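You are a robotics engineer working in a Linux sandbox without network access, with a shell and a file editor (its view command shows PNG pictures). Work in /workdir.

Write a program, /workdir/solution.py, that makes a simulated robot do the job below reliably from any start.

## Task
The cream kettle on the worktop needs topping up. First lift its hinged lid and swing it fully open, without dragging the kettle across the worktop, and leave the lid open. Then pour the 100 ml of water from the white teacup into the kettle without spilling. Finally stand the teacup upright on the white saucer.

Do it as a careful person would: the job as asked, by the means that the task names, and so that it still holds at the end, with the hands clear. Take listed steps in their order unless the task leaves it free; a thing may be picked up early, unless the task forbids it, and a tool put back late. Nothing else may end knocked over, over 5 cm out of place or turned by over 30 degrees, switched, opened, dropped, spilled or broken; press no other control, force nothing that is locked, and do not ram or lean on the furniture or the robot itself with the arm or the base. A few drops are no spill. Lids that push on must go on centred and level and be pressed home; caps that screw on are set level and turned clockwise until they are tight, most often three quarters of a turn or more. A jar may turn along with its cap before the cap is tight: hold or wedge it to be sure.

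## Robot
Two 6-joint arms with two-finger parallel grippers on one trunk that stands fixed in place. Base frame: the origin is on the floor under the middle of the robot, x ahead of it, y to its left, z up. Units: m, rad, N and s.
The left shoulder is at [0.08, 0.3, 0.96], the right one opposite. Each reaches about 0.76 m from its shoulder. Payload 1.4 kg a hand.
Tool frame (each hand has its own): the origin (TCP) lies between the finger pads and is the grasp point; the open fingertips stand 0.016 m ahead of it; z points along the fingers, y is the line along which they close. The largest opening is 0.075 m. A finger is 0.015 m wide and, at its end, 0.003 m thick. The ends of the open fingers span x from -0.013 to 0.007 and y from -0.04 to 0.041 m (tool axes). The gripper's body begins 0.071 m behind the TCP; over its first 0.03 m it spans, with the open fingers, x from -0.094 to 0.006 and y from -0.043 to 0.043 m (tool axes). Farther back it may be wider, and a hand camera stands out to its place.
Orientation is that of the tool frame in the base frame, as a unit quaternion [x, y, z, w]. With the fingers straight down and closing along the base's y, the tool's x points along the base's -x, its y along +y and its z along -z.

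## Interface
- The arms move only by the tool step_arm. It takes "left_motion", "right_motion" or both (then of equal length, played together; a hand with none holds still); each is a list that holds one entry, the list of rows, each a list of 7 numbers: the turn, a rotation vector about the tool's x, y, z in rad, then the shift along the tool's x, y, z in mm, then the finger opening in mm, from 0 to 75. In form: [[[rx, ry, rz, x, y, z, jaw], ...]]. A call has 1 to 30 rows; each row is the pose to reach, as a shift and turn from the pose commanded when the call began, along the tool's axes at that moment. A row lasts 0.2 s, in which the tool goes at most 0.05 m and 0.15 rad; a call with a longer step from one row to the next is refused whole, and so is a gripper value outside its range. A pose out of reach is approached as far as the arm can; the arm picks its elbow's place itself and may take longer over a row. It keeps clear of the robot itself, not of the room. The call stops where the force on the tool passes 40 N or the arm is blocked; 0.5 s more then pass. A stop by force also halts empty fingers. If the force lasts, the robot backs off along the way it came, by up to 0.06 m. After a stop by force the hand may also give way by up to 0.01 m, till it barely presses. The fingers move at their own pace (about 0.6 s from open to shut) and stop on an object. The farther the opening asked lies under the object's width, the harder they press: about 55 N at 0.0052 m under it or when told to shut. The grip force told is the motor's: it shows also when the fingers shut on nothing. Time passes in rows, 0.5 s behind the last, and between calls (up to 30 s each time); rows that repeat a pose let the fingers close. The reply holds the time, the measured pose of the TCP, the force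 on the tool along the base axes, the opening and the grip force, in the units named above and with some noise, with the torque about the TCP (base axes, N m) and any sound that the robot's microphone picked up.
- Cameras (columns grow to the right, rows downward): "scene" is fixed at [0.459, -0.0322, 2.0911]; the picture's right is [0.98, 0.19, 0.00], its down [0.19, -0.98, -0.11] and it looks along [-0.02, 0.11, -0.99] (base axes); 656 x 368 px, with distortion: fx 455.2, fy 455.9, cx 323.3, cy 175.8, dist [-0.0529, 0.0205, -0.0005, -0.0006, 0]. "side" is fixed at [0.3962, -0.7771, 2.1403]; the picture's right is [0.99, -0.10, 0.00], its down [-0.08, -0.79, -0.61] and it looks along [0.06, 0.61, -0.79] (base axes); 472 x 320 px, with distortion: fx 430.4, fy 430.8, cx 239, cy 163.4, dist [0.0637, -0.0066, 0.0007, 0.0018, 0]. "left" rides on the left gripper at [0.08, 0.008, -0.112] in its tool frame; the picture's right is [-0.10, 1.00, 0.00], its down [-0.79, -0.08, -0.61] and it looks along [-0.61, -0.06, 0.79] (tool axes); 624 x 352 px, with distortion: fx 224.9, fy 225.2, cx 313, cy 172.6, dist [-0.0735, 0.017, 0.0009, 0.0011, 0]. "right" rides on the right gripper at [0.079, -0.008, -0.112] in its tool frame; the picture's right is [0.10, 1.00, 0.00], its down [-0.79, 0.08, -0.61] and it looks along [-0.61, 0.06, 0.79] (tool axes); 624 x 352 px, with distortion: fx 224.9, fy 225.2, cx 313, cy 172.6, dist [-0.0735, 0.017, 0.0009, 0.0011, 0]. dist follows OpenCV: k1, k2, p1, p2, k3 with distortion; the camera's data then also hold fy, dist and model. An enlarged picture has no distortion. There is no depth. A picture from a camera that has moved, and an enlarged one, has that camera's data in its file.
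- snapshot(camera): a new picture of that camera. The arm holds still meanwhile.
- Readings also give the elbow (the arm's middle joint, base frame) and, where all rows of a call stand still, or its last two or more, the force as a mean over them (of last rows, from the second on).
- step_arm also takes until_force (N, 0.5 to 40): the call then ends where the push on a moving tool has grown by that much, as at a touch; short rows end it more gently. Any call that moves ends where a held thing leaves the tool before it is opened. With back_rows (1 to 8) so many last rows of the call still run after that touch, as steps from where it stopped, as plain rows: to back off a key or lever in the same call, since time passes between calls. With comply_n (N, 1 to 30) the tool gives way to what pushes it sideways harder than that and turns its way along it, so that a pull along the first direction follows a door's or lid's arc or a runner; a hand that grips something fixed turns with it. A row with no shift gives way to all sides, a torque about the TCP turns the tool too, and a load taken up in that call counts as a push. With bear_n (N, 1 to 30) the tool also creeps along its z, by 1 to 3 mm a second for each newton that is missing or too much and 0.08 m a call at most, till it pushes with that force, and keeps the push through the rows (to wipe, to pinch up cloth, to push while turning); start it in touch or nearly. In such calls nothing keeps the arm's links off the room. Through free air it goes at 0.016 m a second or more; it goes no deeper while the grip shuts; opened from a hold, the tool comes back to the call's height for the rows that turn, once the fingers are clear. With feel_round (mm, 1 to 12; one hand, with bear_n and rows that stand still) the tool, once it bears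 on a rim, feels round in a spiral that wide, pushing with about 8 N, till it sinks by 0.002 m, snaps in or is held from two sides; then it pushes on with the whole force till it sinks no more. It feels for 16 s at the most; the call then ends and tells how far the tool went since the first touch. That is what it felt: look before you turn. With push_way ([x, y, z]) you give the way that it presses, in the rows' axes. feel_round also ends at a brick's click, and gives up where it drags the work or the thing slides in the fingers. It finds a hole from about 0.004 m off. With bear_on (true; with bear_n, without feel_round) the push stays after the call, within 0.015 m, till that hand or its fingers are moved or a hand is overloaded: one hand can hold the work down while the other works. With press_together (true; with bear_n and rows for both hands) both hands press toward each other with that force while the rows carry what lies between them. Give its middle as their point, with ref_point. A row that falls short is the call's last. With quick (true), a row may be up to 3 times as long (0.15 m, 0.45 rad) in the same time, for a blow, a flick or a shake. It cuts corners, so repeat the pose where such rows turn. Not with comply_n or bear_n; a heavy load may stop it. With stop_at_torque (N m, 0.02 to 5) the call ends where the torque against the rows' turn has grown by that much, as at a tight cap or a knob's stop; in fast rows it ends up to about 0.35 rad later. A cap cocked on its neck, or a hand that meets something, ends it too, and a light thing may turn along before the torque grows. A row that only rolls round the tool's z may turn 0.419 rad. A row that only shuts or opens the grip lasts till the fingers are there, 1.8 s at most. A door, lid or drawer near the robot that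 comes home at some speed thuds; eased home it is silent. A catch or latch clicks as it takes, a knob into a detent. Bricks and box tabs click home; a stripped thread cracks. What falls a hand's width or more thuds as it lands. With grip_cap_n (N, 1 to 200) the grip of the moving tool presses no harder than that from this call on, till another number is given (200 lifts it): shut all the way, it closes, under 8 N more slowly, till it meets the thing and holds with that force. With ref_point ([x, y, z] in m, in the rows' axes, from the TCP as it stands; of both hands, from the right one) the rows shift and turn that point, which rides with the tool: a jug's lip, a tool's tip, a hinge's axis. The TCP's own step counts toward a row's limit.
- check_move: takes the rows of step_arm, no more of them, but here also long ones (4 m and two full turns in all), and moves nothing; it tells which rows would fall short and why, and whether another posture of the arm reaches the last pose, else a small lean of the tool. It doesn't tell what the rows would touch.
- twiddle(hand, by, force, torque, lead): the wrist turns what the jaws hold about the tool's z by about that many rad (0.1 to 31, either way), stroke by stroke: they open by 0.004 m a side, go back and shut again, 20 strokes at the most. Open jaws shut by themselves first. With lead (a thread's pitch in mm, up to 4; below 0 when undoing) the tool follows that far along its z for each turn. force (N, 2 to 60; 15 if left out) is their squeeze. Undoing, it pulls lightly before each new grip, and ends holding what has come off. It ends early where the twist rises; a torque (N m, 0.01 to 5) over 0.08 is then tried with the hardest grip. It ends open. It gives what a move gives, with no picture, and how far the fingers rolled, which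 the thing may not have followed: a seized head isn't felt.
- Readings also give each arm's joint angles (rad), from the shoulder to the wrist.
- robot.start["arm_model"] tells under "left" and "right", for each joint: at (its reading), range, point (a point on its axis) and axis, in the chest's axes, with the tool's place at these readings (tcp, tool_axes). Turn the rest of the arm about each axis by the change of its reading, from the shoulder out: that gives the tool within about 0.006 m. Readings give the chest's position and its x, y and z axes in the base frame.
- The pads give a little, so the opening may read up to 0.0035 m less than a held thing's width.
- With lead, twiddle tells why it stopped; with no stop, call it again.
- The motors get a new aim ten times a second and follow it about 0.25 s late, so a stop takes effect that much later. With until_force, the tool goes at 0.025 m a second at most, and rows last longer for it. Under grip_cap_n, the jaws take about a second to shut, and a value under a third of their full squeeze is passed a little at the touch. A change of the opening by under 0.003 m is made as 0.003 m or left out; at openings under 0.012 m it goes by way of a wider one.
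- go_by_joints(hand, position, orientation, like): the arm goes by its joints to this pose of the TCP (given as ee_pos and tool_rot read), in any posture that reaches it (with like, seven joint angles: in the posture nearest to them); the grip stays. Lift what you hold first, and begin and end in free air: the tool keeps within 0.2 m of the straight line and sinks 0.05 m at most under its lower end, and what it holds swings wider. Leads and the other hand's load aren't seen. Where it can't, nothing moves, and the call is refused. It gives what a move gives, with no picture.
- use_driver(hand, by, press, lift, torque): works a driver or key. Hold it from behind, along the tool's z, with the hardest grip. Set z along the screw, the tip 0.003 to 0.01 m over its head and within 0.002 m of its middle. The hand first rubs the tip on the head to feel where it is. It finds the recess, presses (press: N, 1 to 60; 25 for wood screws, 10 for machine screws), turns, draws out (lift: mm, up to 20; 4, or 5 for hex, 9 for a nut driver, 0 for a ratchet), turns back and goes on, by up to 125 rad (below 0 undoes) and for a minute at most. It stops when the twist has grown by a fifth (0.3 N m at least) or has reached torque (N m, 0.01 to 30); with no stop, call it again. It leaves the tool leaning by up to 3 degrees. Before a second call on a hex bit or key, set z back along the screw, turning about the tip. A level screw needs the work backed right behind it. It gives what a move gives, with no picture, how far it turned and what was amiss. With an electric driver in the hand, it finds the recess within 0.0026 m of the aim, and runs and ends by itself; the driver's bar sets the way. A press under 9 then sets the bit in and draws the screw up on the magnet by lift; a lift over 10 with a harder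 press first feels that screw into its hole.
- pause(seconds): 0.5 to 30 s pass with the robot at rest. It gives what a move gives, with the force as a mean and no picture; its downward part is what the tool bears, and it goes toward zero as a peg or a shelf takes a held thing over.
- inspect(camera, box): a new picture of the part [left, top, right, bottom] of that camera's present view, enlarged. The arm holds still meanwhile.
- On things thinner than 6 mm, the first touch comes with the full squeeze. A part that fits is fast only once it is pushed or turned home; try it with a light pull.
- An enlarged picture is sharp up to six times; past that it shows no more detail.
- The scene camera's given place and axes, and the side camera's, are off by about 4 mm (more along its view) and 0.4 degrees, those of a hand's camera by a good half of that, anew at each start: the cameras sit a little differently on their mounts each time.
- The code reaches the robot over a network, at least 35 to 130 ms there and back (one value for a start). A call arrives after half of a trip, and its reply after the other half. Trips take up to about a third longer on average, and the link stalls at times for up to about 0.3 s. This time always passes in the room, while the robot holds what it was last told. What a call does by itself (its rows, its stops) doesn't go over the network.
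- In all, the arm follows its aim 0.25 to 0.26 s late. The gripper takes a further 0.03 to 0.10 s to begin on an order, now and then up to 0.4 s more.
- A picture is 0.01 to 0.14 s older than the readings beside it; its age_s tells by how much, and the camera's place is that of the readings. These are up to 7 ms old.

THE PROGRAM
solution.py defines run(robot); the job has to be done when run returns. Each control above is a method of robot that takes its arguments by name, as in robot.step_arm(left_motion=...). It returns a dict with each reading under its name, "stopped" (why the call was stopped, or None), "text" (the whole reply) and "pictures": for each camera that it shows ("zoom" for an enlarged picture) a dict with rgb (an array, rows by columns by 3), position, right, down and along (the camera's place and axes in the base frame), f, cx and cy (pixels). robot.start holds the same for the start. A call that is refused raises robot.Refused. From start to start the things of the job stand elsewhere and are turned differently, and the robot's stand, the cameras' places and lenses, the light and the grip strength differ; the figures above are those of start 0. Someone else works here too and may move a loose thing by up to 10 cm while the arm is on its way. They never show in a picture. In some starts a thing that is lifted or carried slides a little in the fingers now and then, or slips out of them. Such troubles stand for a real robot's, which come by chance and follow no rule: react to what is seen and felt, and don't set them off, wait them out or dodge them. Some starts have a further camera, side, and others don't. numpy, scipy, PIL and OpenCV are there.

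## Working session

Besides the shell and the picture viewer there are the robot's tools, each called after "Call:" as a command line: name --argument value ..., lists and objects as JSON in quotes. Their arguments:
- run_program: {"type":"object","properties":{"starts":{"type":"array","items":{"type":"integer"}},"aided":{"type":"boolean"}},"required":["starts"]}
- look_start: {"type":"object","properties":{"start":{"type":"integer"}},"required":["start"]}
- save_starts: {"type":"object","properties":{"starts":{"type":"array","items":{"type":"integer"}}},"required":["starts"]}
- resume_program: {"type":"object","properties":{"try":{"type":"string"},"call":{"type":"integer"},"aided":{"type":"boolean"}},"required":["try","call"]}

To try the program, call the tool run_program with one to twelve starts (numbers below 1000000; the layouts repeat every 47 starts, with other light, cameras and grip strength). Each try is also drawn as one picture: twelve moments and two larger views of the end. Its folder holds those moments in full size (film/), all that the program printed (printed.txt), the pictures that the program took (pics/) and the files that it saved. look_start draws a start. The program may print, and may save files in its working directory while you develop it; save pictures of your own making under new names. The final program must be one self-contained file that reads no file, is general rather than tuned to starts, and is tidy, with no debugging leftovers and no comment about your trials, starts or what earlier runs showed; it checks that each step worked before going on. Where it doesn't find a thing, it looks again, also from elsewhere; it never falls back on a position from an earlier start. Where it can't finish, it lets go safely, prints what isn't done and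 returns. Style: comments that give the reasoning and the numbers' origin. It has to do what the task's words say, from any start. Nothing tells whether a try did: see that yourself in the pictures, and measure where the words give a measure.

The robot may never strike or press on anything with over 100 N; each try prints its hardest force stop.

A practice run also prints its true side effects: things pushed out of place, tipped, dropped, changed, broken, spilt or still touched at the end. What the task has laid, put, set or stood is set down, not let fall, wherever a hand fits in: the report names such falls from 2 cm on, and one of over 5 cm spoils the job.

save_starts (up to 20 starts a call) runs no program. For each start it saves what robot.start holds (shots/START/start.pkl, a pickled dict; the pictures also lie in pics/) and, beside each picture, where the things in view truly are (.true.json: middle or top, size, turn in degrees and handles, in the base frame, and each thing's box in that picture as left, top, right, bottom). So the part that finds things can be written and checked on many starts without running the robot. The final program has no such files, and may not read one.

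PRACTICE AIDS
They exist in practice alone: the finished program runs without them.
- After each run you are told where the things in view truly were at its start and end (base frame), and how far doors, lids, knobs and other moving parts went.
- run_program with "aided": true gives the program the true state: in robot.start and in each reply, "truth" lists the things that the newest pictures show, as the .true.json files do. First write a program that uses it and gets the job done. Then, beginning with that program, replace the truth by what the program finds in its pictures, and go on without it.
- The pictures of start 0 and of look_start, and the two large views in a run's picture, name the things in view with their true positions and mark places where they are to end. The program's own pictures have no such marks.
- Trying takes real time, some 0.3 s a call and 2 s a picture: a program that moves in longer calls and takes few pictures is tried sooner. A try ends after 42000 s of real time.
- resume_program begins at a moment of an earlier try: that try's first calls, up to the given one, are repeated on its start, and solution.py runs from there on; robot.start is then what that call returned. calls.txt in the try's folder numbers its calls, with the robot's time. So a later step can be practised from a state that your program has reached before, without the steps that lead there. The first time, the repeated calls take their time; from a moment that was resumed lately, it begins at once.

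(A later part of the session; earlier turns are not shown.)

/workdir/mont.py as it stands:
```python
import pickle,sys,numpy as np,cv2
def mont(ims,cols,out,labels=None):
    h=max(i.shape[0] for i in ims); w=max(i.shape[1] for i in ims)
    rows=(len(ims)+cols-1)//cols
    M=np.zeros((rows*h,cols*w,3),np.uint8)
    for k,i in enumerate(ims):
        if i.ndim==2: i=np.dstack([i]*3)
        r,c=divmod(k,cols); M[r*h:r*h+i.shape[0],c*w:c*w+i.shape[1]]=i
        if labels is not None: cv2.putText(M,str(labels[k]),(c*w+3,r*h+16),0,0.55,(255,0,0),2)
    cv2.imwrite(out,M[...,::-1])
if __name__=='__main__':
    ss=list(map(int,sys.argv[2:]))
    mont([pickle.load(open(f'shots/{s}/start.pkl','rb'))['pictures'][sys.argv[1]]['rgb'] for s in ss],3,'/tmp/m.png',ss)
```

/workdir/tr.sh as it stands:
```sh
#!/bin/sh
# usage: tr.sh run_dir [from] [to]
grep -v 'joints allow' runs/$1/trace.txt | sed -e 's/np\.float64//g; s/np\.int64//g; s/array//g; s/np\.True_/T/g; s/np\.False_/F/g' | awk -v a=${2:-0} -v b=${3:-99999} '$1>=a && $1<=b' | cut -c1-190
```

```bash
cd /workdir && ./tr.sh 055_start17 142 | head -150; ls runs/055_start17 runs/055_start17/film
```

```text
142    fit 57 left cup 0.51/204 handle 0.46/52 z0.6 CUP err [1. 0. 2.] tilt 0/1
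142    fit 57 left cup 0.54/192 handle 0.58/48 z0.6 CUP err [1. 0. 2.] tilt 1/1
142    fit 57 left cup 0.57/196 handle 0.50/48 z0.6 CUP err [1. 1. 2.] tilt 1/1
142    = (((4.804925653698399), 'left', 1, (0), T), 0.0111, ([ 0.001,  0.   ,  0.   ,  0.004,  0.001, -0.018]))
142   tip_cup
144    fit 58 left cup 0.65/184 handle 0.58/48 z1.2 CUP err [ 1. -0.  3.] tilt 2/2
144    fit 58 left cup 0.61/184 handle 0.42/48 z1.2 CUP err [0. 0. 3.] tilt 1/2
144    fit 58 left cup 0.74/184 handle 0.62/52 z1.1 CUP err [-1.  1.  3.] tilt 4/2
144    fit 58 left kettle 0.75/480 saucer 0.57/232 cup 0.72/260 handle 0.50/48 z1.2 LID 84.2/81.9 [0.65, 0.066, 1.109] CUP err [-0.  1.  2.] tilt 4/2
146    fit 59 left cup 0.69/204 handle 0.47/60 z0.5 CUP err [-0.  1.  1.] tilt 10/9
146    fit 59 left cup 0.65/196 handle 0.21/56 z0.7 CUP err [-0.  1.  2.] tilt 9/9
146    fit 59 left cup 0.73/208 handle 0.44/64 z0.9 CUP err [ 2. -0. -1.] tilt 12/9
146    fit 59 left kettle 0.78/396 cup 0.66/225 lid 0.12/32 handle 0.43/56 z0.7 LID 84.2/2.9 [0.65, 0.066, 1.109] CUP err [-1. -0.  1.] tilt 10/9
148    fit 60 left cup 0.52/208 handle 0.21/56 z0.8 CUP err [-1.  2.  2.] tilt 15/15
148    fit 60 left cup 0.48/200 handle 0.64/44 z0.9 CUP err [0. 2. 6.] tilt 16/15
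148    fit 60 left cup 0.46/200 handle 0.55/44 z0.8 CUP err [-3.  4.  8.] tilt 16/15
149    fit 61 scene kettle 0.38/480 lid 0.00/252 z0.5 LID 84.2/2.9 [0.65, 0.066, 1.109]
150    fit 62 side kettle 0.86/771 lid 0.00/69 z0.3 LID 84.2/2.9 [0.65, 0.066, 1.109]
150    fit 60 left kettle 0.49/580 cup 0.50/224 lid 0.00/228 handle 0.23/52 z0.9 LID 84.2/2.9 [0.65, 0.066, 1.109] CUP err [0. 1. 1.] tilt 15/15
152    fit 63 left cup 0.54/208 handle 0.31/52 z1.1 CUP err [0. 1. 2.] tilt 16/16
152    fit 63 left cup 0.49/212 handle 0.42/48 z1.0 CUP err [0. 2. 6.] tilt 16/16
152    fit 63 left cup 0.58/208 handle 0.58/48 z0.7 CUP err [-2.  4.  7.] tilt 16/16
153    fit 64 scene kettle 0.37/481 lid 0.00/248 z0.6 LID 84.2/2.8 [0.65, 0.066, 1.109]
154    fit 65 side kettle 0.84/784 lid 0.00/75 z0.2 LID 84.2/2.8 [0.65, 0.066, 1.109]
154    fit 63 left kettle 0.53/552 cup 0.58/236 lid 0.00/216 handle 0.20/60 z1.1 LID 84.2/2.8 [0.65, 0.066, 1.109] CUP err [2. 1. 0.] tilt 16/16
156    fit 66 left cup 0.60/272 handle 0.38/52 z0.3 CUP err [1. 3. 0.] tilt 93/93
156    fit 66 left cup 0.60/272 handle 0.38/52 z0.3 CUP err [1. 3. 0.] tilt 93/93
156    fit 66 left cup 0.58/276 handle 0.29/56 z0.3 CUP err [1. 3. 0.] tilt 93/93
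160       ! ["left hand out of reach, approached as far as the arm can: row 14 (row 14: the arm can't take that pose from this posture; short by 0.005 m and 0.087 rad)"]
160  serve
160   find saucer
161    fit 67 scene saucer 1.00/600 z0.3
162    fit 68 side saucer 0.89/600 z0.6
162    = [ 0.484 -0.352  0.91 ] -0
162   put_cup
164    fit 69 left cup 0.17/276 handle 0.20/60 z0.9 CUP err [-3.  2. -5.] tilt 26/28
164    fit 69 left cup 0.58/220 handle 0.67/36 z1.4 CUP err [2. 1. 3.] tilt 31/28
164    fit 69 left cup 0.58/220 handle 0.56/36 z0.9 CUP err [ 2. -0.  3.] tilt 29/28
166    fit 70 left cup 0.55/232 handle 0.50/40 z1.1 CUP err [ 2. -1.  6.] tilt 14/11
166    fit 70 left cup 0.63/228 handle 0.56/36 z1.1 CUP err [1. 0. 6.] tilt 14/11
166    fit 70 left cup 0.62/240 handle 0.46/52 z1.1 CUP err [ 2. -1.  5.] tilt 18/11
168    fit 71 left cup 0.62/168 handle 0.67/36 z0.4 CUP err [-2. -2.  6.] tilt 2/2
168    fit 71 left cup 0.64/168 handle 0.60/40 z0.4 CUP err [-3. -2.  6.] tilt 2/2
168    fit 71 left cup 0.57/168 handle 0.33/36 z0.3 CUP err [-3. -2.  7.] tilt 2/2
171    fit 72 left cup 0.34/164 handle 0.38/32 z0.3 CUP err [-2. -2.  6.] tilt 1/4
171    fit 72 left cup 0.59/164 handle 0.62/32 z0.8 CUP err [-2. -3.  9.] tilt 4/4
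171    fit 72 left cup 0.57/160 handle 0.50/32 z0.6 CUP err [ 1. -3.  5.] tilt 1/4
175    lower_and_release left
176     lean left [-0.  -0.  -0.6] [-0.1 -0.6  0.4]
177     lean left [-0.  -0.  -0.6] [0.4 0.3 0.5]
178     lean left [-0.  -0.  -0.6] [ 0.2 -0.3 -1.2]
182    = [ 0.449 -0.054  0.91 ] 160
182   find saucer
183    fit 73 scene saucer 1.00/600 z0.3
184    fit 74 side saucer 0.91/600 z0.5
184    = [ 0.484 -0.352  0.91 ] -1
184   find cup
185    fit 75 scene cup 0.77/688 handle 0.63/140 z1.3 CUP err [ 1.  0. -0.] tilt 0/0
186    fit 76 side cup 0.35/700 handle 0.22/204 z0.3 CUP err [ 1.  0. -0.] tilt 0/0
186    marks 75 scene now 53 best 53 at 0 other 7 len [140. 140.]
186    = [ 0.453 -0.052  0.91 ] 162
186   take_cup
186    reach right cup
189     fit 77 right cup 0.12/138 kettle 0.20/313 saucer 0.52/328 lid 0.00/80 z4.8 LID 84.1/2.9 [0.661, 0.072, 1.109] CUP err [ 1.  0. -0.] tilt 0/0
189     fit 77 right cup 1.00/28 saucer 0.83/332 z1.5 CUP err [ 1.  0. -0.] tilt 0/0
191     fit 78 right cup 0.47/444 kettle 0.08/522 saucer 0.79/268 handle 0.39/152 lid 0.00/154 z3.3 LID 84.1/2.9 [0.661, 0.072, 1.109] CUP err [ 1.  3. -0.] tilt 0/0
191     fit 78 right cup 0.65/336 saucer 0.74/276 handle 0.68/124 z1.5 CUP err [ 1.  1. -0.] tilt 0/0
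191     marks 78 right now 43 best 43 at 0 other 19 len [128. 128.]
193     fit 79 right cup 0.42/284 kettle 0.49/334 saucer 0.22/236 handle 0.75/96 z3.8 LID 84.1/2.9 [0.661, 0.072, 1.109] CUP err [ 0.  1. -0.] tilt 0/0
193     fit 79 right cup 0.38/296 kettle 0.47/338 handle 0.68/100 z3.6 LID 84.1/2.9 [0.661, 0.072, 1.109] CUP err [-1.  1. -0.] tilt 0/0
193     fit 79 right cup 0.65/264 handle 0.83/96 z0.5 CUP err [ 0.  1. -0.] tilt 0/0
193     marks 79 right now 61 best 61 at 0 other 7 len [96. 96.]
195     fit 80 right cup 0.61/296 kettle 0.06/278 saucer 0.40/252 handle 0.81/104 z1.5 LID 84.1/2.9 [0.661, 0.072, 1.109] CUP err [-0.  1. -0.] tilt 0/0
195     fit 80 right cup 0.62/272 saucer 0.38/252 handle 0.81/104 z1.5 CUP err [-0.  1. -0.] tilt 0/0
195     marks 80 right now 60 best 60 at 0 other 12 len [102. 102.]
197     fit 81 right cup 0.41/304 kettle 0.17/290 saucer 0.50/264 handle 0.57/120 lid 0.00/12 z1.7 LID 84.1/2.9 [0.661, 0.072, 1.109] CUP err [-0. -0. -0.] tilt 0/0
197     fit 81 right cup 0.70/292 saucer 0.46/268 handle 0.80/120 z1.0 CUP err [-0.  1. -0.] tilt 0/0
197     marks 81 right now 51 best 51 at 0 other 12 len [120. 120.]
198     = [-0.8  0.6  1.1]
200    lean right [0.  0.  1.8] [ 1.2 -0.1  0.4]
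203    fit 82 right cup 0.46/184 handle 0.44/36 z1.5 CUP err [-0.  0.  4.] tilt 1/1
203    fit 82 right cup 0.54/192 handle 0.58/48 z1.3 CUP err [-1.  0.  4.] tilt 7/1
203    fit 82 right cup 0.56/200 handle 0.77/52 z1.0 CUP err [-4.  1.  5.] tilt 8/1
206    fit 83 right cup 0.68/188 handle 0.67/48 z0.8 CUP err [ 1. -2.  4.] tilt 1/7
206    fit 83 right cup 0.70/188 handle 0.75/48 z0.7 CUP err [ 0. -2.  4.] tilt 1/7
206    fit 83 right cup 0.68/188 handle 0.67/48 z0.6 CUP err [ 0. -2.  4.] tilt 1/7
206    = (((2.0), 'right', 0, (0), F), 0.0108, ([-0.004,  0.001,  0.005, -0.004,  0.127, -0.02 ]))
206   put_cup
208    fit 84 right cup 0.60/240 handle 0.77/52 z0.9 CUP err [-1. -2.  4.] tilt 1/8
208    fit 84 right cup 0.62/240 handle 0.58/48 z0.7 CUP err [-1. -2.  2.] tilt 4/8
208    fit 84 right cup 0.60/232 handle 0.60/40 z0.4 CUP err [-1. -2.  2.] tilt 4/8
208    fit 84 right saucer 0.54/296 kettle 0.43/556 cup 0.60/272 lid 0.00/80 handle 0.73/60 z6.3 LID 84.1/2.9 [0.661, 0.072, 1.109] CUP err [-10.   4.   1.] tilt 3/8
208    fit 84 right saucer 0.59/296 cup 0.53/248 handle 0.75/48 z0.8 CUP err [-2. -2.  3.] tilt 1/8
210    fit 85 right cup 0.60/240 handle 0.67/48 z0.9 CUP err [-3. -2.  4.] tilt 1/8
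210    fit 85 right cup 0.67/252 handle 0.62/52 z0.5 CUP err [-2. -2.  3.] tilt 3/8
210    fit 85 right cup 0.65/240 handle 0.73/44 z0.6 CUP err [ 1. -3.  1.] tilt 4/8
210    fit 85 right saucer 0.64/308 kettle 0.57/548 cup 0.64/292 lid 0.00/60 handle 0.68/76 z7.0 LID 84.1/2.9 [0.661, 0.072, 1.109] CUP err [-8.  4.  1.] tilt 4/8
210    fit 85 right saucer 0.72/300 z1.0
212    fit 86 right cup 0.63/252 handle 0.77/52 z0.9 CUP err [-3. -2.  1.] tilt 2/6
212    fit 86 right cup 0.63/248 handle 0.67/48 z0.5 CUP err [-3. -2.  0.] tilt 3/6
212    fit 86 right cup 0.66/244 handle 0.73/44 z0.3 CUP err [-3. -2.  0.] tilt 3/6
213    fit 87 scene saucer 0.97/284 z0.8
214    fit 88 side saucer 0.95/440 z0.8
214    fit 86 right saucer 0.86/368 kettle 0.16/386 cup 0.64/256 lid 0.00/56 handle 0.77/52 z1.1 LID 84.1/2.9 [0.661, 0.072, 1.109] CUP err [-3. -1. -1.] tilt 2/6
214    fit 86 right saucer 0.86/368 cup 0.64/256 handle 0.75/48 z1.1 CUP err [-3. -1. -1.] tilt 3/6
218    fit 89 right cup 0.65/252 handle 0.77/52 z0.7 CUP err [-4.  1.  0.] tilt 0/4
218    fit 89 right cup 0.66/256 handle 0.75/48 z0.6 CUP err [-4.  2. -0.] tilt 1/4
218    fit 89 right cup 0.60/252 handle 0.75/48 z0.5 CUP err [-5.  2.  0.] tilt 0/4
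218    fit 89 right saucer 0.77/336 kettle 0.70/384 cup 0.70/240 lid 0.00/32 handle 0.82/44 z6.6 LID 84.1/2.9 [0.661, 0.072, 1.109] CUP err [-6.  5.  0.] tilt 0/4
218    fit 89 right saucer 0.80/332 z0.9
219    lower_and_release right
220     lean right [-0.  -0.  -0.6] [-1.2 -0.3 -4.5]
221     lean right [-0.  -0.  -0.6] [0.  0.5 0. ]
222     lean right [-0.  -0.  -0.6] [ 0.   0.1 -0. ]
223     lean right [-0.  -0.  -0.6] [-0.4  0.4 -1. ]
226    = [ 0.48  -0.351  0.919] 162
226   find saucer
227    fit 90 scene saucer 0.99/600 z0.5
228    fit 91 side saucer 0.95/440 z0.8
228    = [ 0.483 -0.353  0.91 ] -0
228   find cup
229    fit 92 scene cup 0.74/728 handle 0.81/168 z0.6 CUP err [-2.  0.  3.] tilt 0/0
230    fit 93 side cup 0.37/712 handle 0.33/204 z0.4 CUP err [-2.  0.  3.] tilt 0/0
230    marks 92 scene now 79 best 79 at 0 other 3 len [170. 170.]
230    = [ 0.483 -0.352  0.919] 162
230  open_lid
230   lid_is_open
230    find kettle
231     fit 94 scene kettle 0.10/793 lid 0.00/230 z1.5 LID 84.1/2.9 [0.661, 0.072, 1.109]
232     fit 95 side kettle 0.03/785 lid 0.00/123 z2.1 LID 84.1/2.9 [0.661, 0.072, 1.109]
234     fit 97 scene kettle 0.63/1036 lid 0.00/260 z0.4 LID 84.1/2.9 [0.661, 0.072, 1.109]
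235     fit 98 side kettle 0.66/819 lid 0.00/126 z0.5 LID 84.1/2.9 [0.661, 0.072, 1.109]
235     = [0.636 0.015 0.91 ] 64
237    fit 99 scene kettle 0.81/1080 lid 0.67/267 z0.7 LID 2.4/2.9 [0.661, 0.072, 1.109]
237    fit 100 side kettle 0.73/916 lid 0.76/179 z0.3 LID 1.2/2.9 [0.661, 0.072, 1.109]
237    fit 99 scene kettle 0.61/1052 lid 0.00/280 z0.2 LID 82.0/2.9 [0.661, 0.072, 1.109]
237    fit 100 side kettle 0.66/815 lid 0.00/126 z0.2 LID 82.0/2.9 [0.661, 0.072, 1.109]
237    = False
237   plan ('left', ([240.018,  80.006,  -0.   ]), '82', [])
237   reach left kettle
240    fit 101 left kettle 0.69/599 lid 0.74/254 z1.3 LID 2.8/2.9 [0.661, 0.072, 1.109] CUP err [-2.  0.  3.] tilt 0/0
242    fit 102 left kettle 0.72/644 cup 0.00/52 lid 0.76/256 z1.8 LID 3.2/2.9 [0.661, 0.072, 1.109] CUP err [-2.  0.  3.] tilt 0/0
244    fit 103 left kettle 0.70/602 lid 0.73/262 z0.8 LID 3.3/2.9 [0.661, 0.072, 1.109] CUP err [-2.  0.  3.] tilt 0/0
248    fit 104 left kettle 0.78/728 cup 1.00/48 lid 0.84/223 z0.8 LID 3.4/2.9 [0.661, 0.072, 1.109] CUP err [-2.  0.  3.] tilt 0/0
250    fit 105 left kettle 0.82/694 cup 0.94/68 lid 0.95/172 z1.0 LID 3.4/2.9 [0.661, 0.072, 1.109] CUP err [-2.  0.  3.] tilt 0/0
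253    = [ 0.7 -0.4 -0.2]
255   knob w24 a1.5 [-10   3 221] [-675  135  210] roll -1 TRUE lid 2.9 piv [0.661, 0.071, 1.109] tilt 0 yaw 64.0
255   swing left
257    fit 106 left kettle 0.87/519 lid 0.94/153 z2.1 LID 8.9/9.3 [0.661, 0.071, 1.109]
259    fit 107 left kettle 0.89/568 lid 0.89/176 z0.8 LID 16.4/17.1 [0.661, 0.071, 1.109]
runs/055_start17:
calls.txt
film
film.png
log.pkl
pics
printed.txt
solution.py
states.pkl
trace.txt

runs/055_start17/film:
00_0s.png
01_15s.png
02_48s.png
03_72s.png
04_95s.png
05_109s.png
06_155s.png
07_192s.png
08_272s.png
09_337s.png
10_410s.png
11_428s.png
```

```bash
cd /workdir && ./tr.sh 055_start17 105 146 | cut -c1-170; sed -n '140,150p' runs/055_start17/calls.txt; python show.py 055_start17 56 57 58 59 60 61 -raw -w3
```

```text
106    fit 39 left kettle 0.90/808 lid 0.80/383 z1.1 LID 78.8/78.1 [0.65, 0.066, 1.109]
108    fit 40 left kettle 0.89/790 lid 0.83/387 z0.8 LID 80.5/80.0 [0.65, 0.066, 1.109]
108    = 80.5
109   knob w23 a81.9 [ 68   4 273] [-667 -157  211] roll -76 TRUE lid 80.0 piv [0.65, 0.066, 1.109] tilt 0 yaw 44.0
109   clear_hands
112   lid_is_open
112    find kettle
113     fit 41 scene kettle 0.71/788 lid 0.22/166 z1.6 LID 80.7/81.9 [0.65, 0.066, 1.109]
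114     fit 42 side kettle 0.79/773 lid 0.17/114 z0.4 LID 80.7/81.9 [0.65, 0.066, 1.109]
114     = [0.608 0.022 0.91 ] 44
116    fit 43 scene kettle 0.65/932 lid 0.22/275 z0.3 LID 1.6/81.9 [0.65, 0.066, 1.109]
116    fit 44 side kettle 0.83/834 lid 0.43/150 z1.3 LID -0.4/81.9 [0.65, 0.066, 1.109]
116    fit 43 scene kettle 0.81/852 lid 0.64/231 z1.6 LID 84.3/81.9 [0.65, 0.066, 1.109]
116    fit 44 side kettle 0.84/776 lid 0.28/113 z0.2 LID 82.1/81.9 [0.65, 0.066, 1.109]
116    = True
116  pour
116   find kettle
117    fit 45 scene kettle 0.81/848 lid 0.66/231 z1.6 LID 84.3/81.9 [0.65, 0.066, 1.109]
118    fit 46 side kettle 0.83/780 lid 0.27/117 z0.6 LID 84.2/81.9 [0.65, 0.066, 1.109]
118    = [0.608 0.022 0.91 ] 44
118   find saucer
119    fit 47 scene saucer 1.00/600 z0.4
120    fit 48 side saucer 0.91/600 z0.9
120    = [ 0.484 -0.352  0.91 ] -0
120   find cup
121    fit 49 scene cup 0.68/756 handle 0.51/172 z0.3 CUP err [ 3. -1. -0.] tilt 0/0
122    fit 50 side cup 0.33/456 handle 0.31/128 z0.5 CUP err [ 3. -1. -0.] tilt 0/0
122    marks 49 scene now 49 best 49 at 0 other 2 len [170. 170.]
122    = [0.598 0.27  0.91 ] 129
122   take_cup
122    reach left cup
125     fit 51 left cup 0.59/252 kettle 0.83/738 handle 0.70/80 lid 0.56/186 z2.4 LID 84.1/81.9 [0.65, 0.066, 1.109] CUP err [ 4.  0. -0.] tilt 0/0
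125     marks 51 left now 31 best 31 at 358 other 5 len [68. 70.]
127     fit 52 left cup 0.58/240 kettle 0.76/456 saucer 0.23/172 handle 0.65/68 z1.1 LID 84.1/81.9 [0.65, 0.066, 1.109] CUP err [ 4.  0. -0.] tilt 0/0
127     fit 52 left cup 0.53/240 kettle 0.73/452 handle 0.62/64 z1.1 LID 84.2/81.9 [0.65, 0.066, 1.109] CUP err [ 4. -0. -0.] tilt 0/0
127     marks 52 left now 35 best 35 at 2 other 5 len [64. 66.]
129     fit 53 left cup 0.63/332 kettle 0.90/388 saucer 0.25/112 handle 0.85/108 z1.3 LID 84.2/81.9 [0.65, 0.066, 1.109] CUP err [ 3.  0. -0.] tilt 0/0
129     fit 53 left cup 0.63/332 kettle 0.89/385 handle 0.85/108 z1.2 LID 84.2/81.9 [0.65, 0.066, 1.109] CUP err [ 3.  0. -0.] tilt 0/0
129     marks 53 left now 62 best 62 at 0 other 7 len [110. 110.]
132     fit 54 left cup 0.64/340 kettle 0.91/376 saucer 0.31/116 handle 0.80/120 z0.8 LID 84.2/81.9 [0.65, 0.066, 1.109] CUP err [ 2.  0. -0.] tilt 0/0
132     fit 54 left cup 0.60/340 kettle 0.91/372 handle 0.80/120 z0.7 LID 84.2/81.9 [0.65, 0.066, 1.109] CUP err [ 2.  0. -0.] tilt 0/0
132     marks 54 left now 58 best 58 at 0 other 10 len [122. 122.]
134     fit 55 left cup 0.61/356 kettle 0.91/376 saucer 0.67/120 handle 0.74/140 z0.4 LID 84.2/81.9 [0.65, 0.066, 1.109] CUP err [ 2.  1. -0.] tilt 0/0
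134     marks 55 left now 64 best 64 at 0 other 11 len [136. 136.]
135     = [ 1.3  0.  -0.4]
137    lean left [0.  0.  1.8] [ 0.  -0.2  0.8]
140    fit 56 left cup 0.67/208 handle 0.46/52 z0.5 CUP err [1. 0. 2.] tilt 1/1
140    fit 56 left cup 0.74/200 handle 0.42/48 z0.4 CUP err [ 2. -0.  2.] tilt 1/1
140    fit 56 left cup 0.73/204 handle 0.38/52 z0.4 CUP err [2. 0. 2.] tilt 1/1
142    fit 57 left cup 0.51/204 handle 0.46/52 z0.6 CUP err [1. 0. 2.] tilt 0/1
142    fit 57 left cup 0.54/192 handle 0.58/48 z0.6 CUP err [1. 0. 2.] tilt 1/1
142    fit 57 left cup 0.57/196 handle 0.50/48 z0.6 CUP err [1. 1. 2.] tilt 1/1
142    = (((4.804925653698399), 'left', 1, (0), T), 0.0111, ([ 0.001,  0.   ,  0.   ,  0.004,  0.001, -0.018]))
142   tip_cup
144    fit 58 left cup 0.65/184 handle 0.58/48 z1.2 CUP err [ 1. -0.  3.] tilt 2/2
144    fit 58 left cup 0.61/184 handle 0.42/48 z1.2 CUP err [0. 0. 3.] tilt 1/2
144    fit 58 left cup 0.74/184 handle 0.62/52 z1.1 CUP err [-1.  1.  3.] tilt 4/2
144    fit 58 left kettle 0.75/480 saucer 0.57/232 cup 0.72/260 handle 0.50/48 z1.2 LID 84.2/81.9 [0.65, 0.066, 1.109] CUP err [-0.  1.  2.] tilt 4/2
146    fit 59 left cup 0.69/204 handle 0.47/60 z0.5 CUP err [-0.  1.  1.] tilt 10/9
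146    fit 59 left cup 0.65/196 handle 0.21/56 z0.7 CUP err [-0.  1.  2.] tilt 9/9
146    fit 59 left cup 0.73/208 handle 0.44/64 z0.9 CUP err [ 2. -0. -1.] tilt 12/9
146    fit 59 left kettle 0.78/396 cup 0.66/225 lid 0.12/32 handle 0.43/56 z0.7 LID 84.2/2.9 [0.65, 0.066, 1.109] CUP err [-1. -0.  1.] tilt 10/9
140 219.4 s snapshot
141 222.1 s step_arm
142 222.1 s snapshot
143 228.3 s step_arm
144 228.4 s snapshot
145 234.7 s step_arm
146 234.7 s snapshot
147 239.7 s step_arm
148 239.8 s snapshot
149 240.7 s inspect
150 241.0 s inspect
```

View /tmp/m.png

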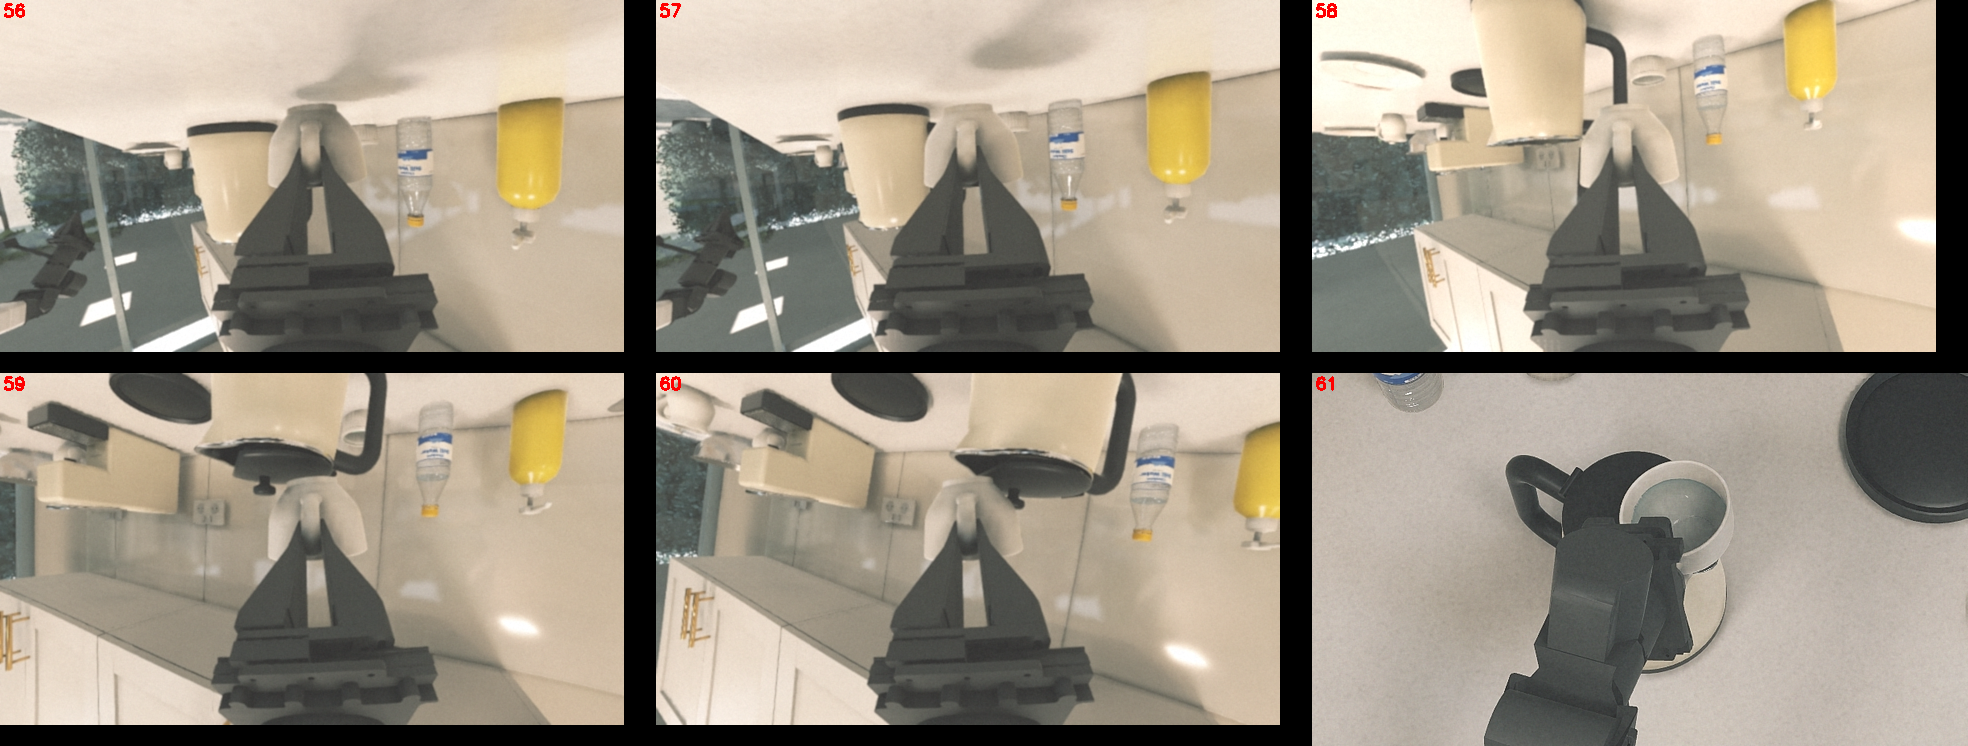

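```bash
cd /workdir && cat src/c_room.py src/f_scout.py
```

```text
# ---------------------------------------------------------------------------- clearances

def hand_balls(jaw):
    """The hand as balls (x, y, z, radius) in its tool frame; the fingers' balls come first."""
    fingers = []
    for z, back, thick in ((0.0145, -0.008, 0.003), (0.005, -0.019, 0.006), (-0.008, -0.032, 0.010),
                           (-0.026, -0.05, 0.015), (-0.043, -0.075, 0.021), (-0.055, -0.094, 0.025)):
        r = thick / 2
        for x in np.linspace(back + r, 0.006 - r, 3 if z > -0.03 else 4):
            fingers += [(x, s * (jaw / 2 + r), z, r) for s in (1, -1)]
    rail = [(x, y, -0.074, 0.014) for x in (-0.082, -0.044, -0.006) for y in (-0.032, 0.0, 0.032)]
    motors = [(-0.044, 0, z, 0.033) for z in (-0.1, -0.135, -0.166)] + [(-0.08, 0, -0.097, 0.018)]
    camera = [(0.087, 0, -0.12, 0.019)] + [(x, 0, -0.12, 0.009) for x in (0.0, 0.02, 0.04, 0.06)]
    return np.array(fingers + rail + motors + camera)


def cup_balls():
    """The cup as balls (x, y, z, radius) in its own frame."""
    wall = turned([(r - 0.003, np.clip(z, 0.003, CUP_TOP - 0.003)) for r, z in CUP_PROFILE[::2] + CUP_PROFILE[-1:]], 14)
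    return np.r_[np.c_[wall, np.full(len(wall), 0.003)], np.c_[CUP_HANDLE, np.full(len(CUP_HANDLE), 0.006)]]


CUP_BALLS = cup_balls()


def arm_balls(joints, axis):
    """Centres and radii of balls that cover the links, from what forward() gives."""
    mix = np.array([[0.5, 0.5, 0, 0], [0, 1, 0, 0], [0, 0.75, 0.25, 0], [0, 0.5, 0.5, 0], [0, 0.25, 0.75, 0],
                    [0, 0, 1, 0], [0, 0, 0, 1]])
    centres = mix @ joints
    centres[..., -1, :] += 0.05 * axis      # the last wrist motor stands out along its axis
    return centres, np.array([0.045, 0.06, 0.06, 0.052, 0.045, 0.046, 0.04])


def to_bars(points, corners):
    """Distance from points to a chain of straight bars."""
    distance = np.inf
    for a, b in zip(corners, corners[1:]):
        share = np.clip((points - a) @ (b - a) / ((b - a) @ (b - a)), 0, 1)
        distance = np.minimum(distance, np.linalg.norm(points - a - share[..., None] * (b - a), axis=-1))
    return distance


def to_corner(a, b):
    """Distance to the region where both a and b are negative."""
    return np.hypot(np.maximum(a, 0), np.maximum(b, 0)) + np.minimum(np.maximum(a, b), 0)


def to_kettle(p):
    r, z = np.hypot(p[..., 0], p[..., 1]), p[..., 2]
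    wall = np.interp(z, [0.03, KETTLE_TOP], [KETTLE_FOOT_R, KETTLE_TOP_R])
    spout = to_corner(to_bars(p, np.array([[-0.045, 0, 0.16], [-0.066, 0, 0.197]])) - 0.018, z - SPOUT_TIP[2])
    return np.minimum.reduce([to_corner(r - wall, z - KETTLE_TOP), spout,
                              to_bars(p, KETTLE_HANDLE[[0, 1, 3, 4, 6, 7]]) - KETTLE_HANDLE_R - 0.002,
                              to_bars(p, np.array([SWITCH * [0.6, 0.6, 1], SWITCH])) - 0.025])


def to_lid(p):
    r = np.hypot(p[..., 0], p[..., 1])
    top = np.interp(r, *np.array(LID_PROFILE[:0:-1]).T)
    return to_corner(np.maximum(r - LID_R, LID_FRONT - p[..., 0]), np.maximum(p[..., 2] - top, LID_UNDERSIDE - p[..., 2]))


def to_knob(p):
    p = p - KNOB
    return to_corner(np.hypot(p[..., 0], p[..., 1]) - KNOB_R, np.abs(p[..., 2] + 0.005) - KNOB_HALF - 0.005)


def to_cup(p):
    wall = np.interp(p[..., 2], *np.array(CUP_PROFILE).T[::-1])
    return to_corner(np.hypot(p[..., 0], p[..., 1]) - wall, np.maximum(p[..., 2] - CUP_TOP, -p[..., 2]))


def to_cup_handle(p):
    return to_bars(p, CUP_HANDLE[[0, 1, 2, 3, 5]]) - CUP_HANDLE_HALF_WIDTH


def to_saucer(p):
    return to_corner(np.hypot(p[..., 0], p[..., 1]) - SAUCER_R, p[..., 2] - SAUCER_TOP)


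def to_hand(p, jaw):
    """The same shape as hand_balls(), with the gap between the fingers counted as solid."""
    x, y, z = p[..., 0], np.abs(p[..., 1]), p[..., 2]
    side = np.maximum(np.maximum(x - 0.007, -0.096 - x), (1.237 * (z - 0.0145) - 0.008 - x) / 1.59)
    fingers = to_corner(np.maximum(side, np.maximum(z - 0.017, -0.088 - z)),
                        y - jaw / 2 - np.clip(0.003 + 0.317 * (0.0145 - z), 0.003, 0.026))
    rail = to_corner(np.abs(x + 0.044) - 0.052, to_corner(y - 0.046, np.abs(z + 0.074) - 0.014))
    return np.minimum.reduce([fingers, rail, to_bars(p, np.array([[-0.044, 0, -0.1], [-0.044, 0, -0.166]])) - 0.035,
                              to_bars(p, CAMERA_STALK) - 0.019])


def other(hand):
    return "left" if hand == "right" else "right"


# Where an idle arm is out of the way and out of the fixed cameras' view of the work.
PARK = {hand: solve(hand, frame(aim(0.9 * side, 0.8, 0), [0.25, 0.55 * side, 1.12]))[0] for hand, side in SIDE.items()}


class Room:
    """What one arm has to keep clear of: the fittings, the things where they stand, and the other arm,
    which is parked unless its joint readings are given."""

    # The fittings were measured in the fixed cameras' pictures, from the worktop's front edge:
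    # the wall cupboard's handles begin 0.25 m behind it at a height of 1.45 m, bottles stand from
    # 0.46 m behind it, the kettle's base (23 mm high) from 0.19 m behind it on the right, and the
    # coffee machine from 0.23 m behind it and well right of the saucer.

    def __init__(self, sight, hand, other_joints=None, other_jaw=JAW_OPEN):
        self.sight, self.hand, self.edge, self.lid = sight, hand, sight.edge, sight.lid
        tool, self.other_links, axis = sight.arm(other(hand), PARK[other(hand)] if other_joints is None else other_joints)
        self.into_other, self.other_jaw = inverse(tool), other_jaw
        self.other_motor = self.other_links[-1] + 0.05 * axis
        self.poses = {thing: sight.pose(thing) for thing in sight.base if thing != "cup" or not sight.holder}

    def distance(self, points, skip=(), lid=None):
        """Distance from points (..., n, 3) to the nearest obstacle not named in skip."""
        x, y, z = np.moveaxis(points, -1, 0)
        found = [to_corner(self.edge + 0.24 - x, 1.445 - z), self.edge + 0.46 - x,
                 np.hypot(x, y) - 0.07, to_bars(points, self.other_links) - 0.055,
                 np.linalg.norm(points - self.other_motor, axis=-1) - 0.04,
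                 to_hand(carry(self.into_other, points), self.other_jaw)]
        if "worktop" not in skip:
            found.append(to_corner(self.edge - 0.015 - x, z - WORKTOP))
        if "base" not in skip:
            found.append(to_corner(np.maximum(self.edge + 0.18 - x, y + 0.12), z - WORKTOP - 0.025))
        local = {thing: carry(inverse(pose), points) for thing, pose in self.poses.items()}
        if "kettle" in local:
            on_lid = carry(inverse(lid_swing(self.lid if lid is None else lid)), local["kettle"])
            found += [measure(p) for name, measure, p in (("kettle", to_kettle, local["kettle"]), ("lid", to_lid, on_lid),
                                                          ("knob", to_knob, on_lid)) if name not in skip]
        if "cup" in local:
            found += [measure(local["cup"]) for name, measure in (("cup", to_cup), ("cup handle", to_cup_handle))
                      if name not in skip]
        if "saucer" in local:
            found.append(to_corner(self.edge + 0.22 - x, np.maximum(y - self.poses["saucer"][1, 3] + 0.19, z - 1.2)))
            if "saucer" not in skip:
                found.append(to_saucer(local["saucer"]))
        return np.minimum.reduce(found)

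    def clearance(self, q, jaw, touching=(), cup=None, resting=(), lid=None):
        """Least clearance of the arm at joint readings q (..., 6). The fingers may be at the things
        named in touching. cup is a held cup's pose in the tool frame; it may be at those in resting."""
        tool, joints, axis = self.sight.arm(self.hand, q)
        balls = hand_balls(jaw)
        fingers = np.abs(balls[:, 1]) >= jaw / 2 + balls[:, 3] - 1e-9
        fingers &= balls[:, 2] > -0.05
        centres, radii = arm_balls(joints, axis)
        groups = [(carry(tool, balls[fingers, :3]), balls[fingers, 3], touching),
                  (np.concatenate([carry(tool, balls[~fingers, :3]), centres], -2), np.r_[balls[~fingers, 3], radii], ())]
        if cup is not None:
            groups.append((carry(tool @ cup, CUP_BALLS[:, :3]), CUP_BALLS[:, 3], resting))
        least = np.minimum.reduce([(self.distance(p, skip, lid) - r).min(-1) for p, r, skip in groups])
        # The camera on its stalk can reach the arm's own links when the wrist is folded.
        lens = carry(tool, CAMERA_STALK[1:])
        return np.minimum(least, (np.linalg.norm(centres[..., :6, :] - lens, axis=-1) - radii[:6]).min(-1) - 0.01)


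def between(a, b, count):
    """Poses on the straight way from a to b."""
    share = np.linspace(0, 1, count)[:, None]
    turn = to_vector(b[:3, :3] @ a[:3, :3].T)
    return frame(from_vector(share * turn) @ a[:3, :3], a[:3, 3] + share * (b[:3, 3] - a[:3, 3]))


def gap(a, b):
    """Distance and angle between poses."""
    cosine = ((a[..., :3, :3] * b[..., :3, :3]).sum((-1, -2)) - 1) / 2
    return np.linalg.norm(a[..., :3, 3] - b[..., :3, 3], axis=-1), np.arccos(np.clip(cosine, -1, 1))


def rate(room, poses, jaw, **how):
    """Joint readings for tool poses (..., 4, 4), the room to the arm's limits and the clearance."""
    q, space = room.sight.readings_for(room.hand, poses)
    clear = np.full(space.shape, -1.0)
    within = space > 0
    if within.any():
        clear[within] = room.clearance(q[within], jaw, **how)
    return q, space, clear


TRAVEL_GAP = 0.03       # sought on the way: about twice the worst error of tracking and calibration
JOINT_ROOM = 0.04       # kept to the joints' ends, for corrections
JOINT_WEIGHTS = np.array([0.5, 0.5, 0.4, 0.22, 0.2, 0.12])     # m that the hand moves for 1 rad, roughly


def ease(room, poses, jaw, least=0.004, **how):
    """Worth of tool poses, up to 2: more than 0.4 rad and 18 mm to spare are of no further use.
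    Postures like those that have failed are worth less, so that a new try goes another way."""
    q, space, clear = rate(room, poses, jaw, **how)
    worth = np.minimum(space, 0.4) / 0.4 + np.minimum(clear, 0.018) / 0.018
    for hand, failed in room.sight.failed_aims:
        worth = worth - 0.4 * (hand == room.hand) * (np.abs(q - failed).max(-1) < 0.2)
    return np.where((space > JOINT_ROOM) & (clear > least), worth, -np.inf)


def find_route(ends, stations, line, judge):
    """The cheapest joint path between two ends, through a roadmap of stations whose legs are tried
    only when needed. line gives count steps from one station to another; judge gives their joint
    readings, room to the limits and clearance."""
    _, end_space, end_clear = judge(ends)

    def tolls(nodes):
        q, space, clear = judge(nodes)
        toll = 1 + 30 * np.maximum(1 - clear / TRAVEL_GAP, 0) ** 2 + 30 * np.maximum(0.2 - space, 0)
        allowed = (clear > min(0.01, end_clear.min() - 0.003)) & (space >= min(JOINT_ROOM, end_space.min() - 0.02))
        return q, np.where(allowed, toll, np.inf)

    def leg(a, b, length):
        path, toll = tolls(line(a, b, int(length / 0.012) + 3))
        steps = np.linalg.norm(np.diff(path, axis=0) * JOINT_WEIGHTS, axis=1)
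        return path, steps.sum() * toll.mean() + 1e-6 if steps.max() < 0.06 else np.inf

    length = np.linalg.norm(np.diff(judge(ends)[0], axis=0) * JOINT_WEIGHTS)
    path, price = leg(*ends, length)
    if price < 1.3 * length + 0.02:
        return path
    nodes = np.concatenate([ends, stations[np.isfinite(tolls(stations)[1])][:600]])
    q, toll = tolls(nodes)
    lengths = cdist(q * JOINT_WEIGHTS, q * JOINT_WEIGHTS)
    prices = lengths * np.minimum(toll[:, None], toll) + 0.01
    linked = lengths.argsort(1).argsort(1) < np.where(np.arange(len(q)) < 2, 50, 14)[:, None]
    linked[0, 1] = True
    legs, found = {}, None
    for _ in range(250):
        total, before = dijkstra(np.where(linked | linked.T, prices, np.inf), indices=1, return_predecessors=True)
        if not np.isfinite(total[0]):
            break
        chain = [0]
        while chain[-1] != 1:
            chain.append(before[chain[-1]])
        untried = [pair for pair in zip(chain, chain[1:]) if pair not in legs]
        for a, b in untried:
            path, prices[a, b] = leg(nodes[a], nodes[b], lengths[a, b])
            legs[a, b], legs[b, a], prices[b, a] = path, path[::-1], prices[a, b]
        if not untried:
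            found = np.concatenate([legs[pair] for pair in zip(chain, chain[1:])])
            if linked[np.ix_(chain, chain)].all():
                break
            linked[np.ix_(chain, chain)] = True     # look for short cuts
    return found


def scatter(count):
    """Shares of the way and scales for random stations, which lie closer at the ends, where it is tight."""
    random = np.random.default_rng(1)
    share = np.clip(random.uniform(-0.35, 1.35, (count, 1)), 0, 1)
    scale = np.where((share == 0) | (share == 1), random.uniform(0.2, 1.0, (count, 1)), 1.0)
    return share, scale * random.normal(0, 1, (count, 6))


def free_route(room, start, goal, jaw):
    """Joint path of an empty hand."""
    def judge(q):
        space = np.minimum(q - JOINT_LOW, JOINT_HIGH - q).min(-1)
        return q, np.minimum(space, q[:, 2] - FOREARM_BEND - LEAST_ELBOW), room.clearance(q, jaw)

    share, noise = scatter(1200)
    stations = start + share * (goal - start) + noise * [0.25, 0.35, 0.3, 0.3, 0.25, 0.25]
    return find_route(np.array([start, goal]), stations, np.linspace, judge)


def cup_route(room, held, start, goal):
    """Joint path that carries the cup between two poses and tilts it no more than they do."""
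    def judge(cups):
        return rate(room, cups @ inverse(held), PINCH, cup=held)

    # The stations' headings follow the joints, since the shorter way round may be past the wrist's end.
    share, noise = scatter(2400)
    q = judge(np.array([start, goal]))[0]
    swept = forward(room.hand, q[0] + share * (q[1] - q[0]))[0] @ held
    yaws = np.arctan2(swept[:, 1, 0] - swept[:, 0, 1], swept[:, 0, 0] + swept[:, 1, 1]) + 0.35 * noise[:, 3]
    ups = unit(Z + np.maximum(1 - 2 * share, 0) * (start[:3, 2] - Z) + np.maximum(2 * share - 1, 0) * (goal[:3, 2] - Z))
    places = start[:3, 3] + share * (goal[:3, 3] - start[:3, 3]) + noise[:, :3] * [0.09, 0.09, 0.06]
    stations = frame(from_vector(np.cross(Z, ups)) @ rot(Z, yaws), places)
    return find_route(np.array([start, goal]), stations, between, judge)


# ---------------------------------------------------------------------------- finding and reaching

WORK_AREA = (0.33, -0.58), (0.86, 0.56)     # the part of the worktop that the arms can serve
CLEAR_DEPTH = 0.42      # farther behind its front edge stand bottles and a dish as wide and white as the cup
HEIGHT = {"kettle": 0.2, "cup": CUP_TOP, "saucer": SAUCER_TOP}
EXTENT = {"kettle": 0.17, "cup": 0.09, "saucer": 0.11}
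# Least share of a thing's outline that has to lie on edges; white on white shows weaker ones.
SUPPORT = {"kettle": 0.48, "cup": 0.38, "saucer": 0.38}
LEAST_OUTLINE = 60      # pixels
SURPRISE = 4.0          # standard deviations; a fit that needs more means that the thing was moved


class Scout(Rig):
    """Finds the things, keeps checking on them, and brings a hand to them."""

    def __init__(self, robot):
        super().__init__(robot)
        self.last_aim = None
        self.way_out = dict.fromkeys(SIDE)      # opening, shift and force that free a hand from its work

    def room(self, hand):
        return Room(self.sight, hand, self.joints(other(hand)), self.jaw[other(hand)])

    # ---- looking

    def accept(self, picture, thing, others=()):
        """Take a picture into the estimate if it shows thing where that is believed to be. Gives None
        if too little of it is in view to tell. The other things help where they fit, too."""
        things = [thing] + [t for t in others if t != thing]
        while True:
            mean, cov, support, surprise = self.sight.fit(picture, things)
            misfits = [t for t in things[1:] if support[t][1] >= LEAST_OUTLINE and support[t][0] < SUPPORT[t]]
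            shown = bool(support[thing][0] >= SUPPORT[thing] and surprise < SURPRISE)
            if not misfits and (shown or len(things) == 1):
                break
            things = [t for t in things if t not in misfits] if misfits else [thing]
        if support[thing][1] < LEAST_OUTLINE:
            return None
        if shown:
            self.sight.mean, self.sight.cov = mean, cov
        return shown

    def close_ups(self, thing):
        for camera in self.fixed_cameras:
            picture = self.close_up(camera, self.sight.pose(thing)[:3, 3] + HEIGHT[thing] / 2 * Z, EXTENT[thing])
            if picture:
                yield picture

    def confirm(self, thing, fresh=False):
        """Whether the fixed cameras' enlarged pictures show a standing thing where it is believed to be;
        None if it is hidden from them."""
        seen, verdicts = [], []
        for picture in self.close_ups(thing):
            if fresh and not seen:
                # A whole picture gives the place only roughly.
                spot = self.sight.pose(thing)[:2, 3]
                pose = self.sight.search(picture, thing, spot - 0.02, spot + 0.02, count=1)[0][1]
                self.sight.put(thing, pose, six(0.008, 0, 0, 0.1))
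            verdicts.append(self.accept(picture, thing))
            seen += [picture] * bool(verdicts[-1])
        if thing == "cup" and seen:
            here, best = self.face_handle(seen, 10, fresh)
            for picture in seen if best > here + 10 else ():
                self.accept(picture, thing)
            return bool(best > 8) or not fresh       # a dish of the same size has no handle
        return True if seen else False if False in verdicts else None

    def face_handle(self, pictures, margin, fresh=False):
        """A fit can't find the cup's thin handle from far off, so try it all the way round. Gives the
        marks where it is believed and the best ones; if these lead by margin, the estimate turns."""
        turns = deg(np.arange(0, 360, 2))
        marks, lengths = sum(self.sight.handle_marks(picture, turns) for picture in pictures)
        # A handle that was seen before gets the benefit of the doubt as far as it is hidden now.
        here = marks[[-1, 0, 1]].max() + (not fresh) * 0.2 * max(lengths[marks.argmax()] - lengths[0], 0)
        if marks.max() > here + margin:
            self.sight.put("cup", self.sight.pose("cup") @ frame(rot(Z, turns[marks.argmax()])), six(0.003, 0, 0, 0.03))
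        return here, marks.max()

    def overviews(self):
        """Whole pictures: of the fixed cameras, then of each free hand from over the worktop's front."""
        for camera in self.fixed_cameras * 2:
            yield self.snapshot(camera)
        for hand, side in SIDE.items():
            if hand != self.sight.holder:
                for azimuth in (0.3, -0.6):
                    self.follow(hand, np.linspace(self.joints(hand), self.readings(hand, frame(
                        aim(azimuth * side, 1.15, 0), [0.3, 0.3 * side, 1.2])), 20))
                    picture = self.snapshot(hand)
                    self.follow(hand, np.linspace(self.joints(hand), PARK[hand], 20))
                    yield picture

    def find(self, thing, full=False):
        """Make sure where a standing thing is, and search for it if it isn't where it was."""
        if thing in self.sight.base:
            self.sight.loosen(thing, six(0.002, 0, 0, 0.03))
            if self.confirm(thing):
                return
        low, high = np.array(WORK_AREA)
        if thing != "kettle":
            high[0] = self.sight.edge + CLEAR_DEPTH
        for picture in self.overviews():
            for _, pose in self.sight.search(picture, thing, low, high, full=full):
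                self.sight.put(thing, pose, six(0.03 if picture.camera in SIDE else 0.01, 0, 0, 0.1))
                if self.confirm(thing, fresh=True) or (picture.camera in SIDE and self.accept(picture, thing)):
                    return
        raise Setback("the %s wasn't found" % thing)

    def watch(self, hand, thing, needed=True):
        """Correct the estimate by the hand's own view of the thing that it is coming to."""
        self.sight.loosen(thing, six(0.0015, 0, 0, 0.02))
        picture = self.snapshot(hand)
        verdict = self.accept(picture, thing, self.sight.base)
        if verdict is False or (needed and not verdict):
            # A view against a dark or cream background may be poor, so the fixed cameras decide.
            if not self.confirm(thing):
                raise Setback("the %s isn't where it was" % thing)
            self.sight.loosen((hand, "play"), 2 * Sight.PLAY)
            verdict = self.accept(picture, thing, self.sight.base)
        if thing == "cup" and verdict and np.diff(self.face_handle([picture], 25)) > 25:
            raise Setback("the cup isn't turned as it was")

    # ---- moving

    def route(self, hand, goal):
        """Joint path to a tool pose, with the cup if the hand holds it."""
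        if self.sight.holder == hand:
            held = self.sight.pose("cup")
            path = cup_route(self.room(hand), held, self.tool(hand) @ held, goal @ held)
        else:
            path = free_route(self.room(hand), self.joints(hand), self.readings(hand, goal), self.jaw[hand])
        if path is None:
            raise Setback("the %s arm found no free way" % hand)
        return path

    def travel(self, hand, goal, look):
        """Go to the pose that goal() gives, with a look from a hand's breadth away and one on arrival."""
        # Water sloshes little at 0.1 m/s.
        pace = (0.1, 0.35) if self.sight.holder == hand else (0.18, 0.6)
        self.last_aim = (hand, self.readings(hand, goal()))
        for short in (0.22, 0.09):
            path = self.route(hand, goal())
            far = np.flatnonzero(gap(self.sight.arm(hand, path)[0], goal())[0] > short)
            if len(far) > 3:
                self.follow(hand, path[:far[-1] + 1], *pace)
                look(False)
        self.follow(hand, self.route(hand, goal()), 0.08, 0.35)
        look(True)
        self.settle(hand, goal(), within=0.004)

    def reach(self, hand, thing, start, goal, jaw):
        """Bring the hand by way of start to goal, both in the thing's frame."""
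        self.set_jaw(hand, jaw)
        self.travel(hand, lambda: self.sight.pose(thing) @ start, lambda needed: self.watch(hand, thing, needed))
        self.way_out[hand] = (jaw, self.sight.pose(thing)[:3, :3] @ (start - goal)[:3, 3], None)
        for pose in between(start, goal, 8)[[2, 5]]:
            self.settle(hand, self.sight.pose(thing) @ pose, within=0.003, tries=2)
            self.watch(hand, thing)
        self.settle(hand, self.sight.pose(thing) @ goal, tries=5)
        if gap(self.tool(hand), self.sight.pose(thing) @ goal)[0] > 0.006:
            raise Setback("the %s hand didn't get to the %s" % (hand, thing))

    def leave(self, hand):
        """Let go, and back off the way that the hand came."""
        if self.way_out[hand]:
            (jaw, way, force), self.way_out[hand] = self.way_out[hand], None
            if force is not None:
                self.lean(hand, force)
            self.set_jaw(hand, jaw)
            self.settle(hand, shift(way) @ self.tool(hand), within=0.01, tries=2)

    def park(self, hand):
        self.leave(hand)
        if np.abs(self.joints(hand) - PARK[hand]).max() > 0.25:
            self.follow(hand, self.route(hand, self.sight.arm(hand, PARK[hand])[0]))

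    # ---- getting started

    def survey(self):
        """Clear the cameras' view, find everything, and let each hand learn its errors from the kettle."""
        if self.sight.edge is None:
            for hand in SIDE:
                if self.tool(hand)[2, 3] < WORKTOP + 0.09:
                    self.glide(hand, shift([-0.02, 0, 0.1]) @ self.tool(hand), speed=0.15)
                self.follow(hand, np.linspace(self.joints(hand), PARK[hand], 20))
        self.find("kettle")
        edges = (self.sight.front_edge(self.snapshot(camera)) for camera in self.fixed_cameras)
        self.sight.edge = next((edge for edge in edges if edge is not None), None)
        if self.sight.edge is None:
            raise Setback("the worktop's edge wasn't found")
        self.find("saucer")
        self.find("cup", full=True)
        for hand, side in SIDE.items():
            # From two sides, and twice as far off as an uncorrected hand may be wrong.
            for axes, place in ((aim(-0.5 * side, 0.8, -0.6 * side), [-0.16, 0.1 * side, 0.29]),
                                (aim(-0.5 * side, 0.6, 0), [-0.2, 0.22 * side, 0.21])):
                shifts = block(*[np.arange(-0.21, 0.211, 0.03)] * 2, (0.0, 0.04))
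                poses = frame(axes, self.sight.pose("kettle")[:3, 3] + place + shifts)
                _, space, clear = rate(self.room(hand), poses, self.jaw[hand])
                worth = np.minimum(space, 0.15) + 3 * np.minimum(clear, 0.05) - 0.3 * np.linalg.norm(shifts, axis=1)
                self.follow(hand, self.route(hand, poses[worth.argmax()]))
                self.watch(hand, "kettle")
            self.park(hand)
```

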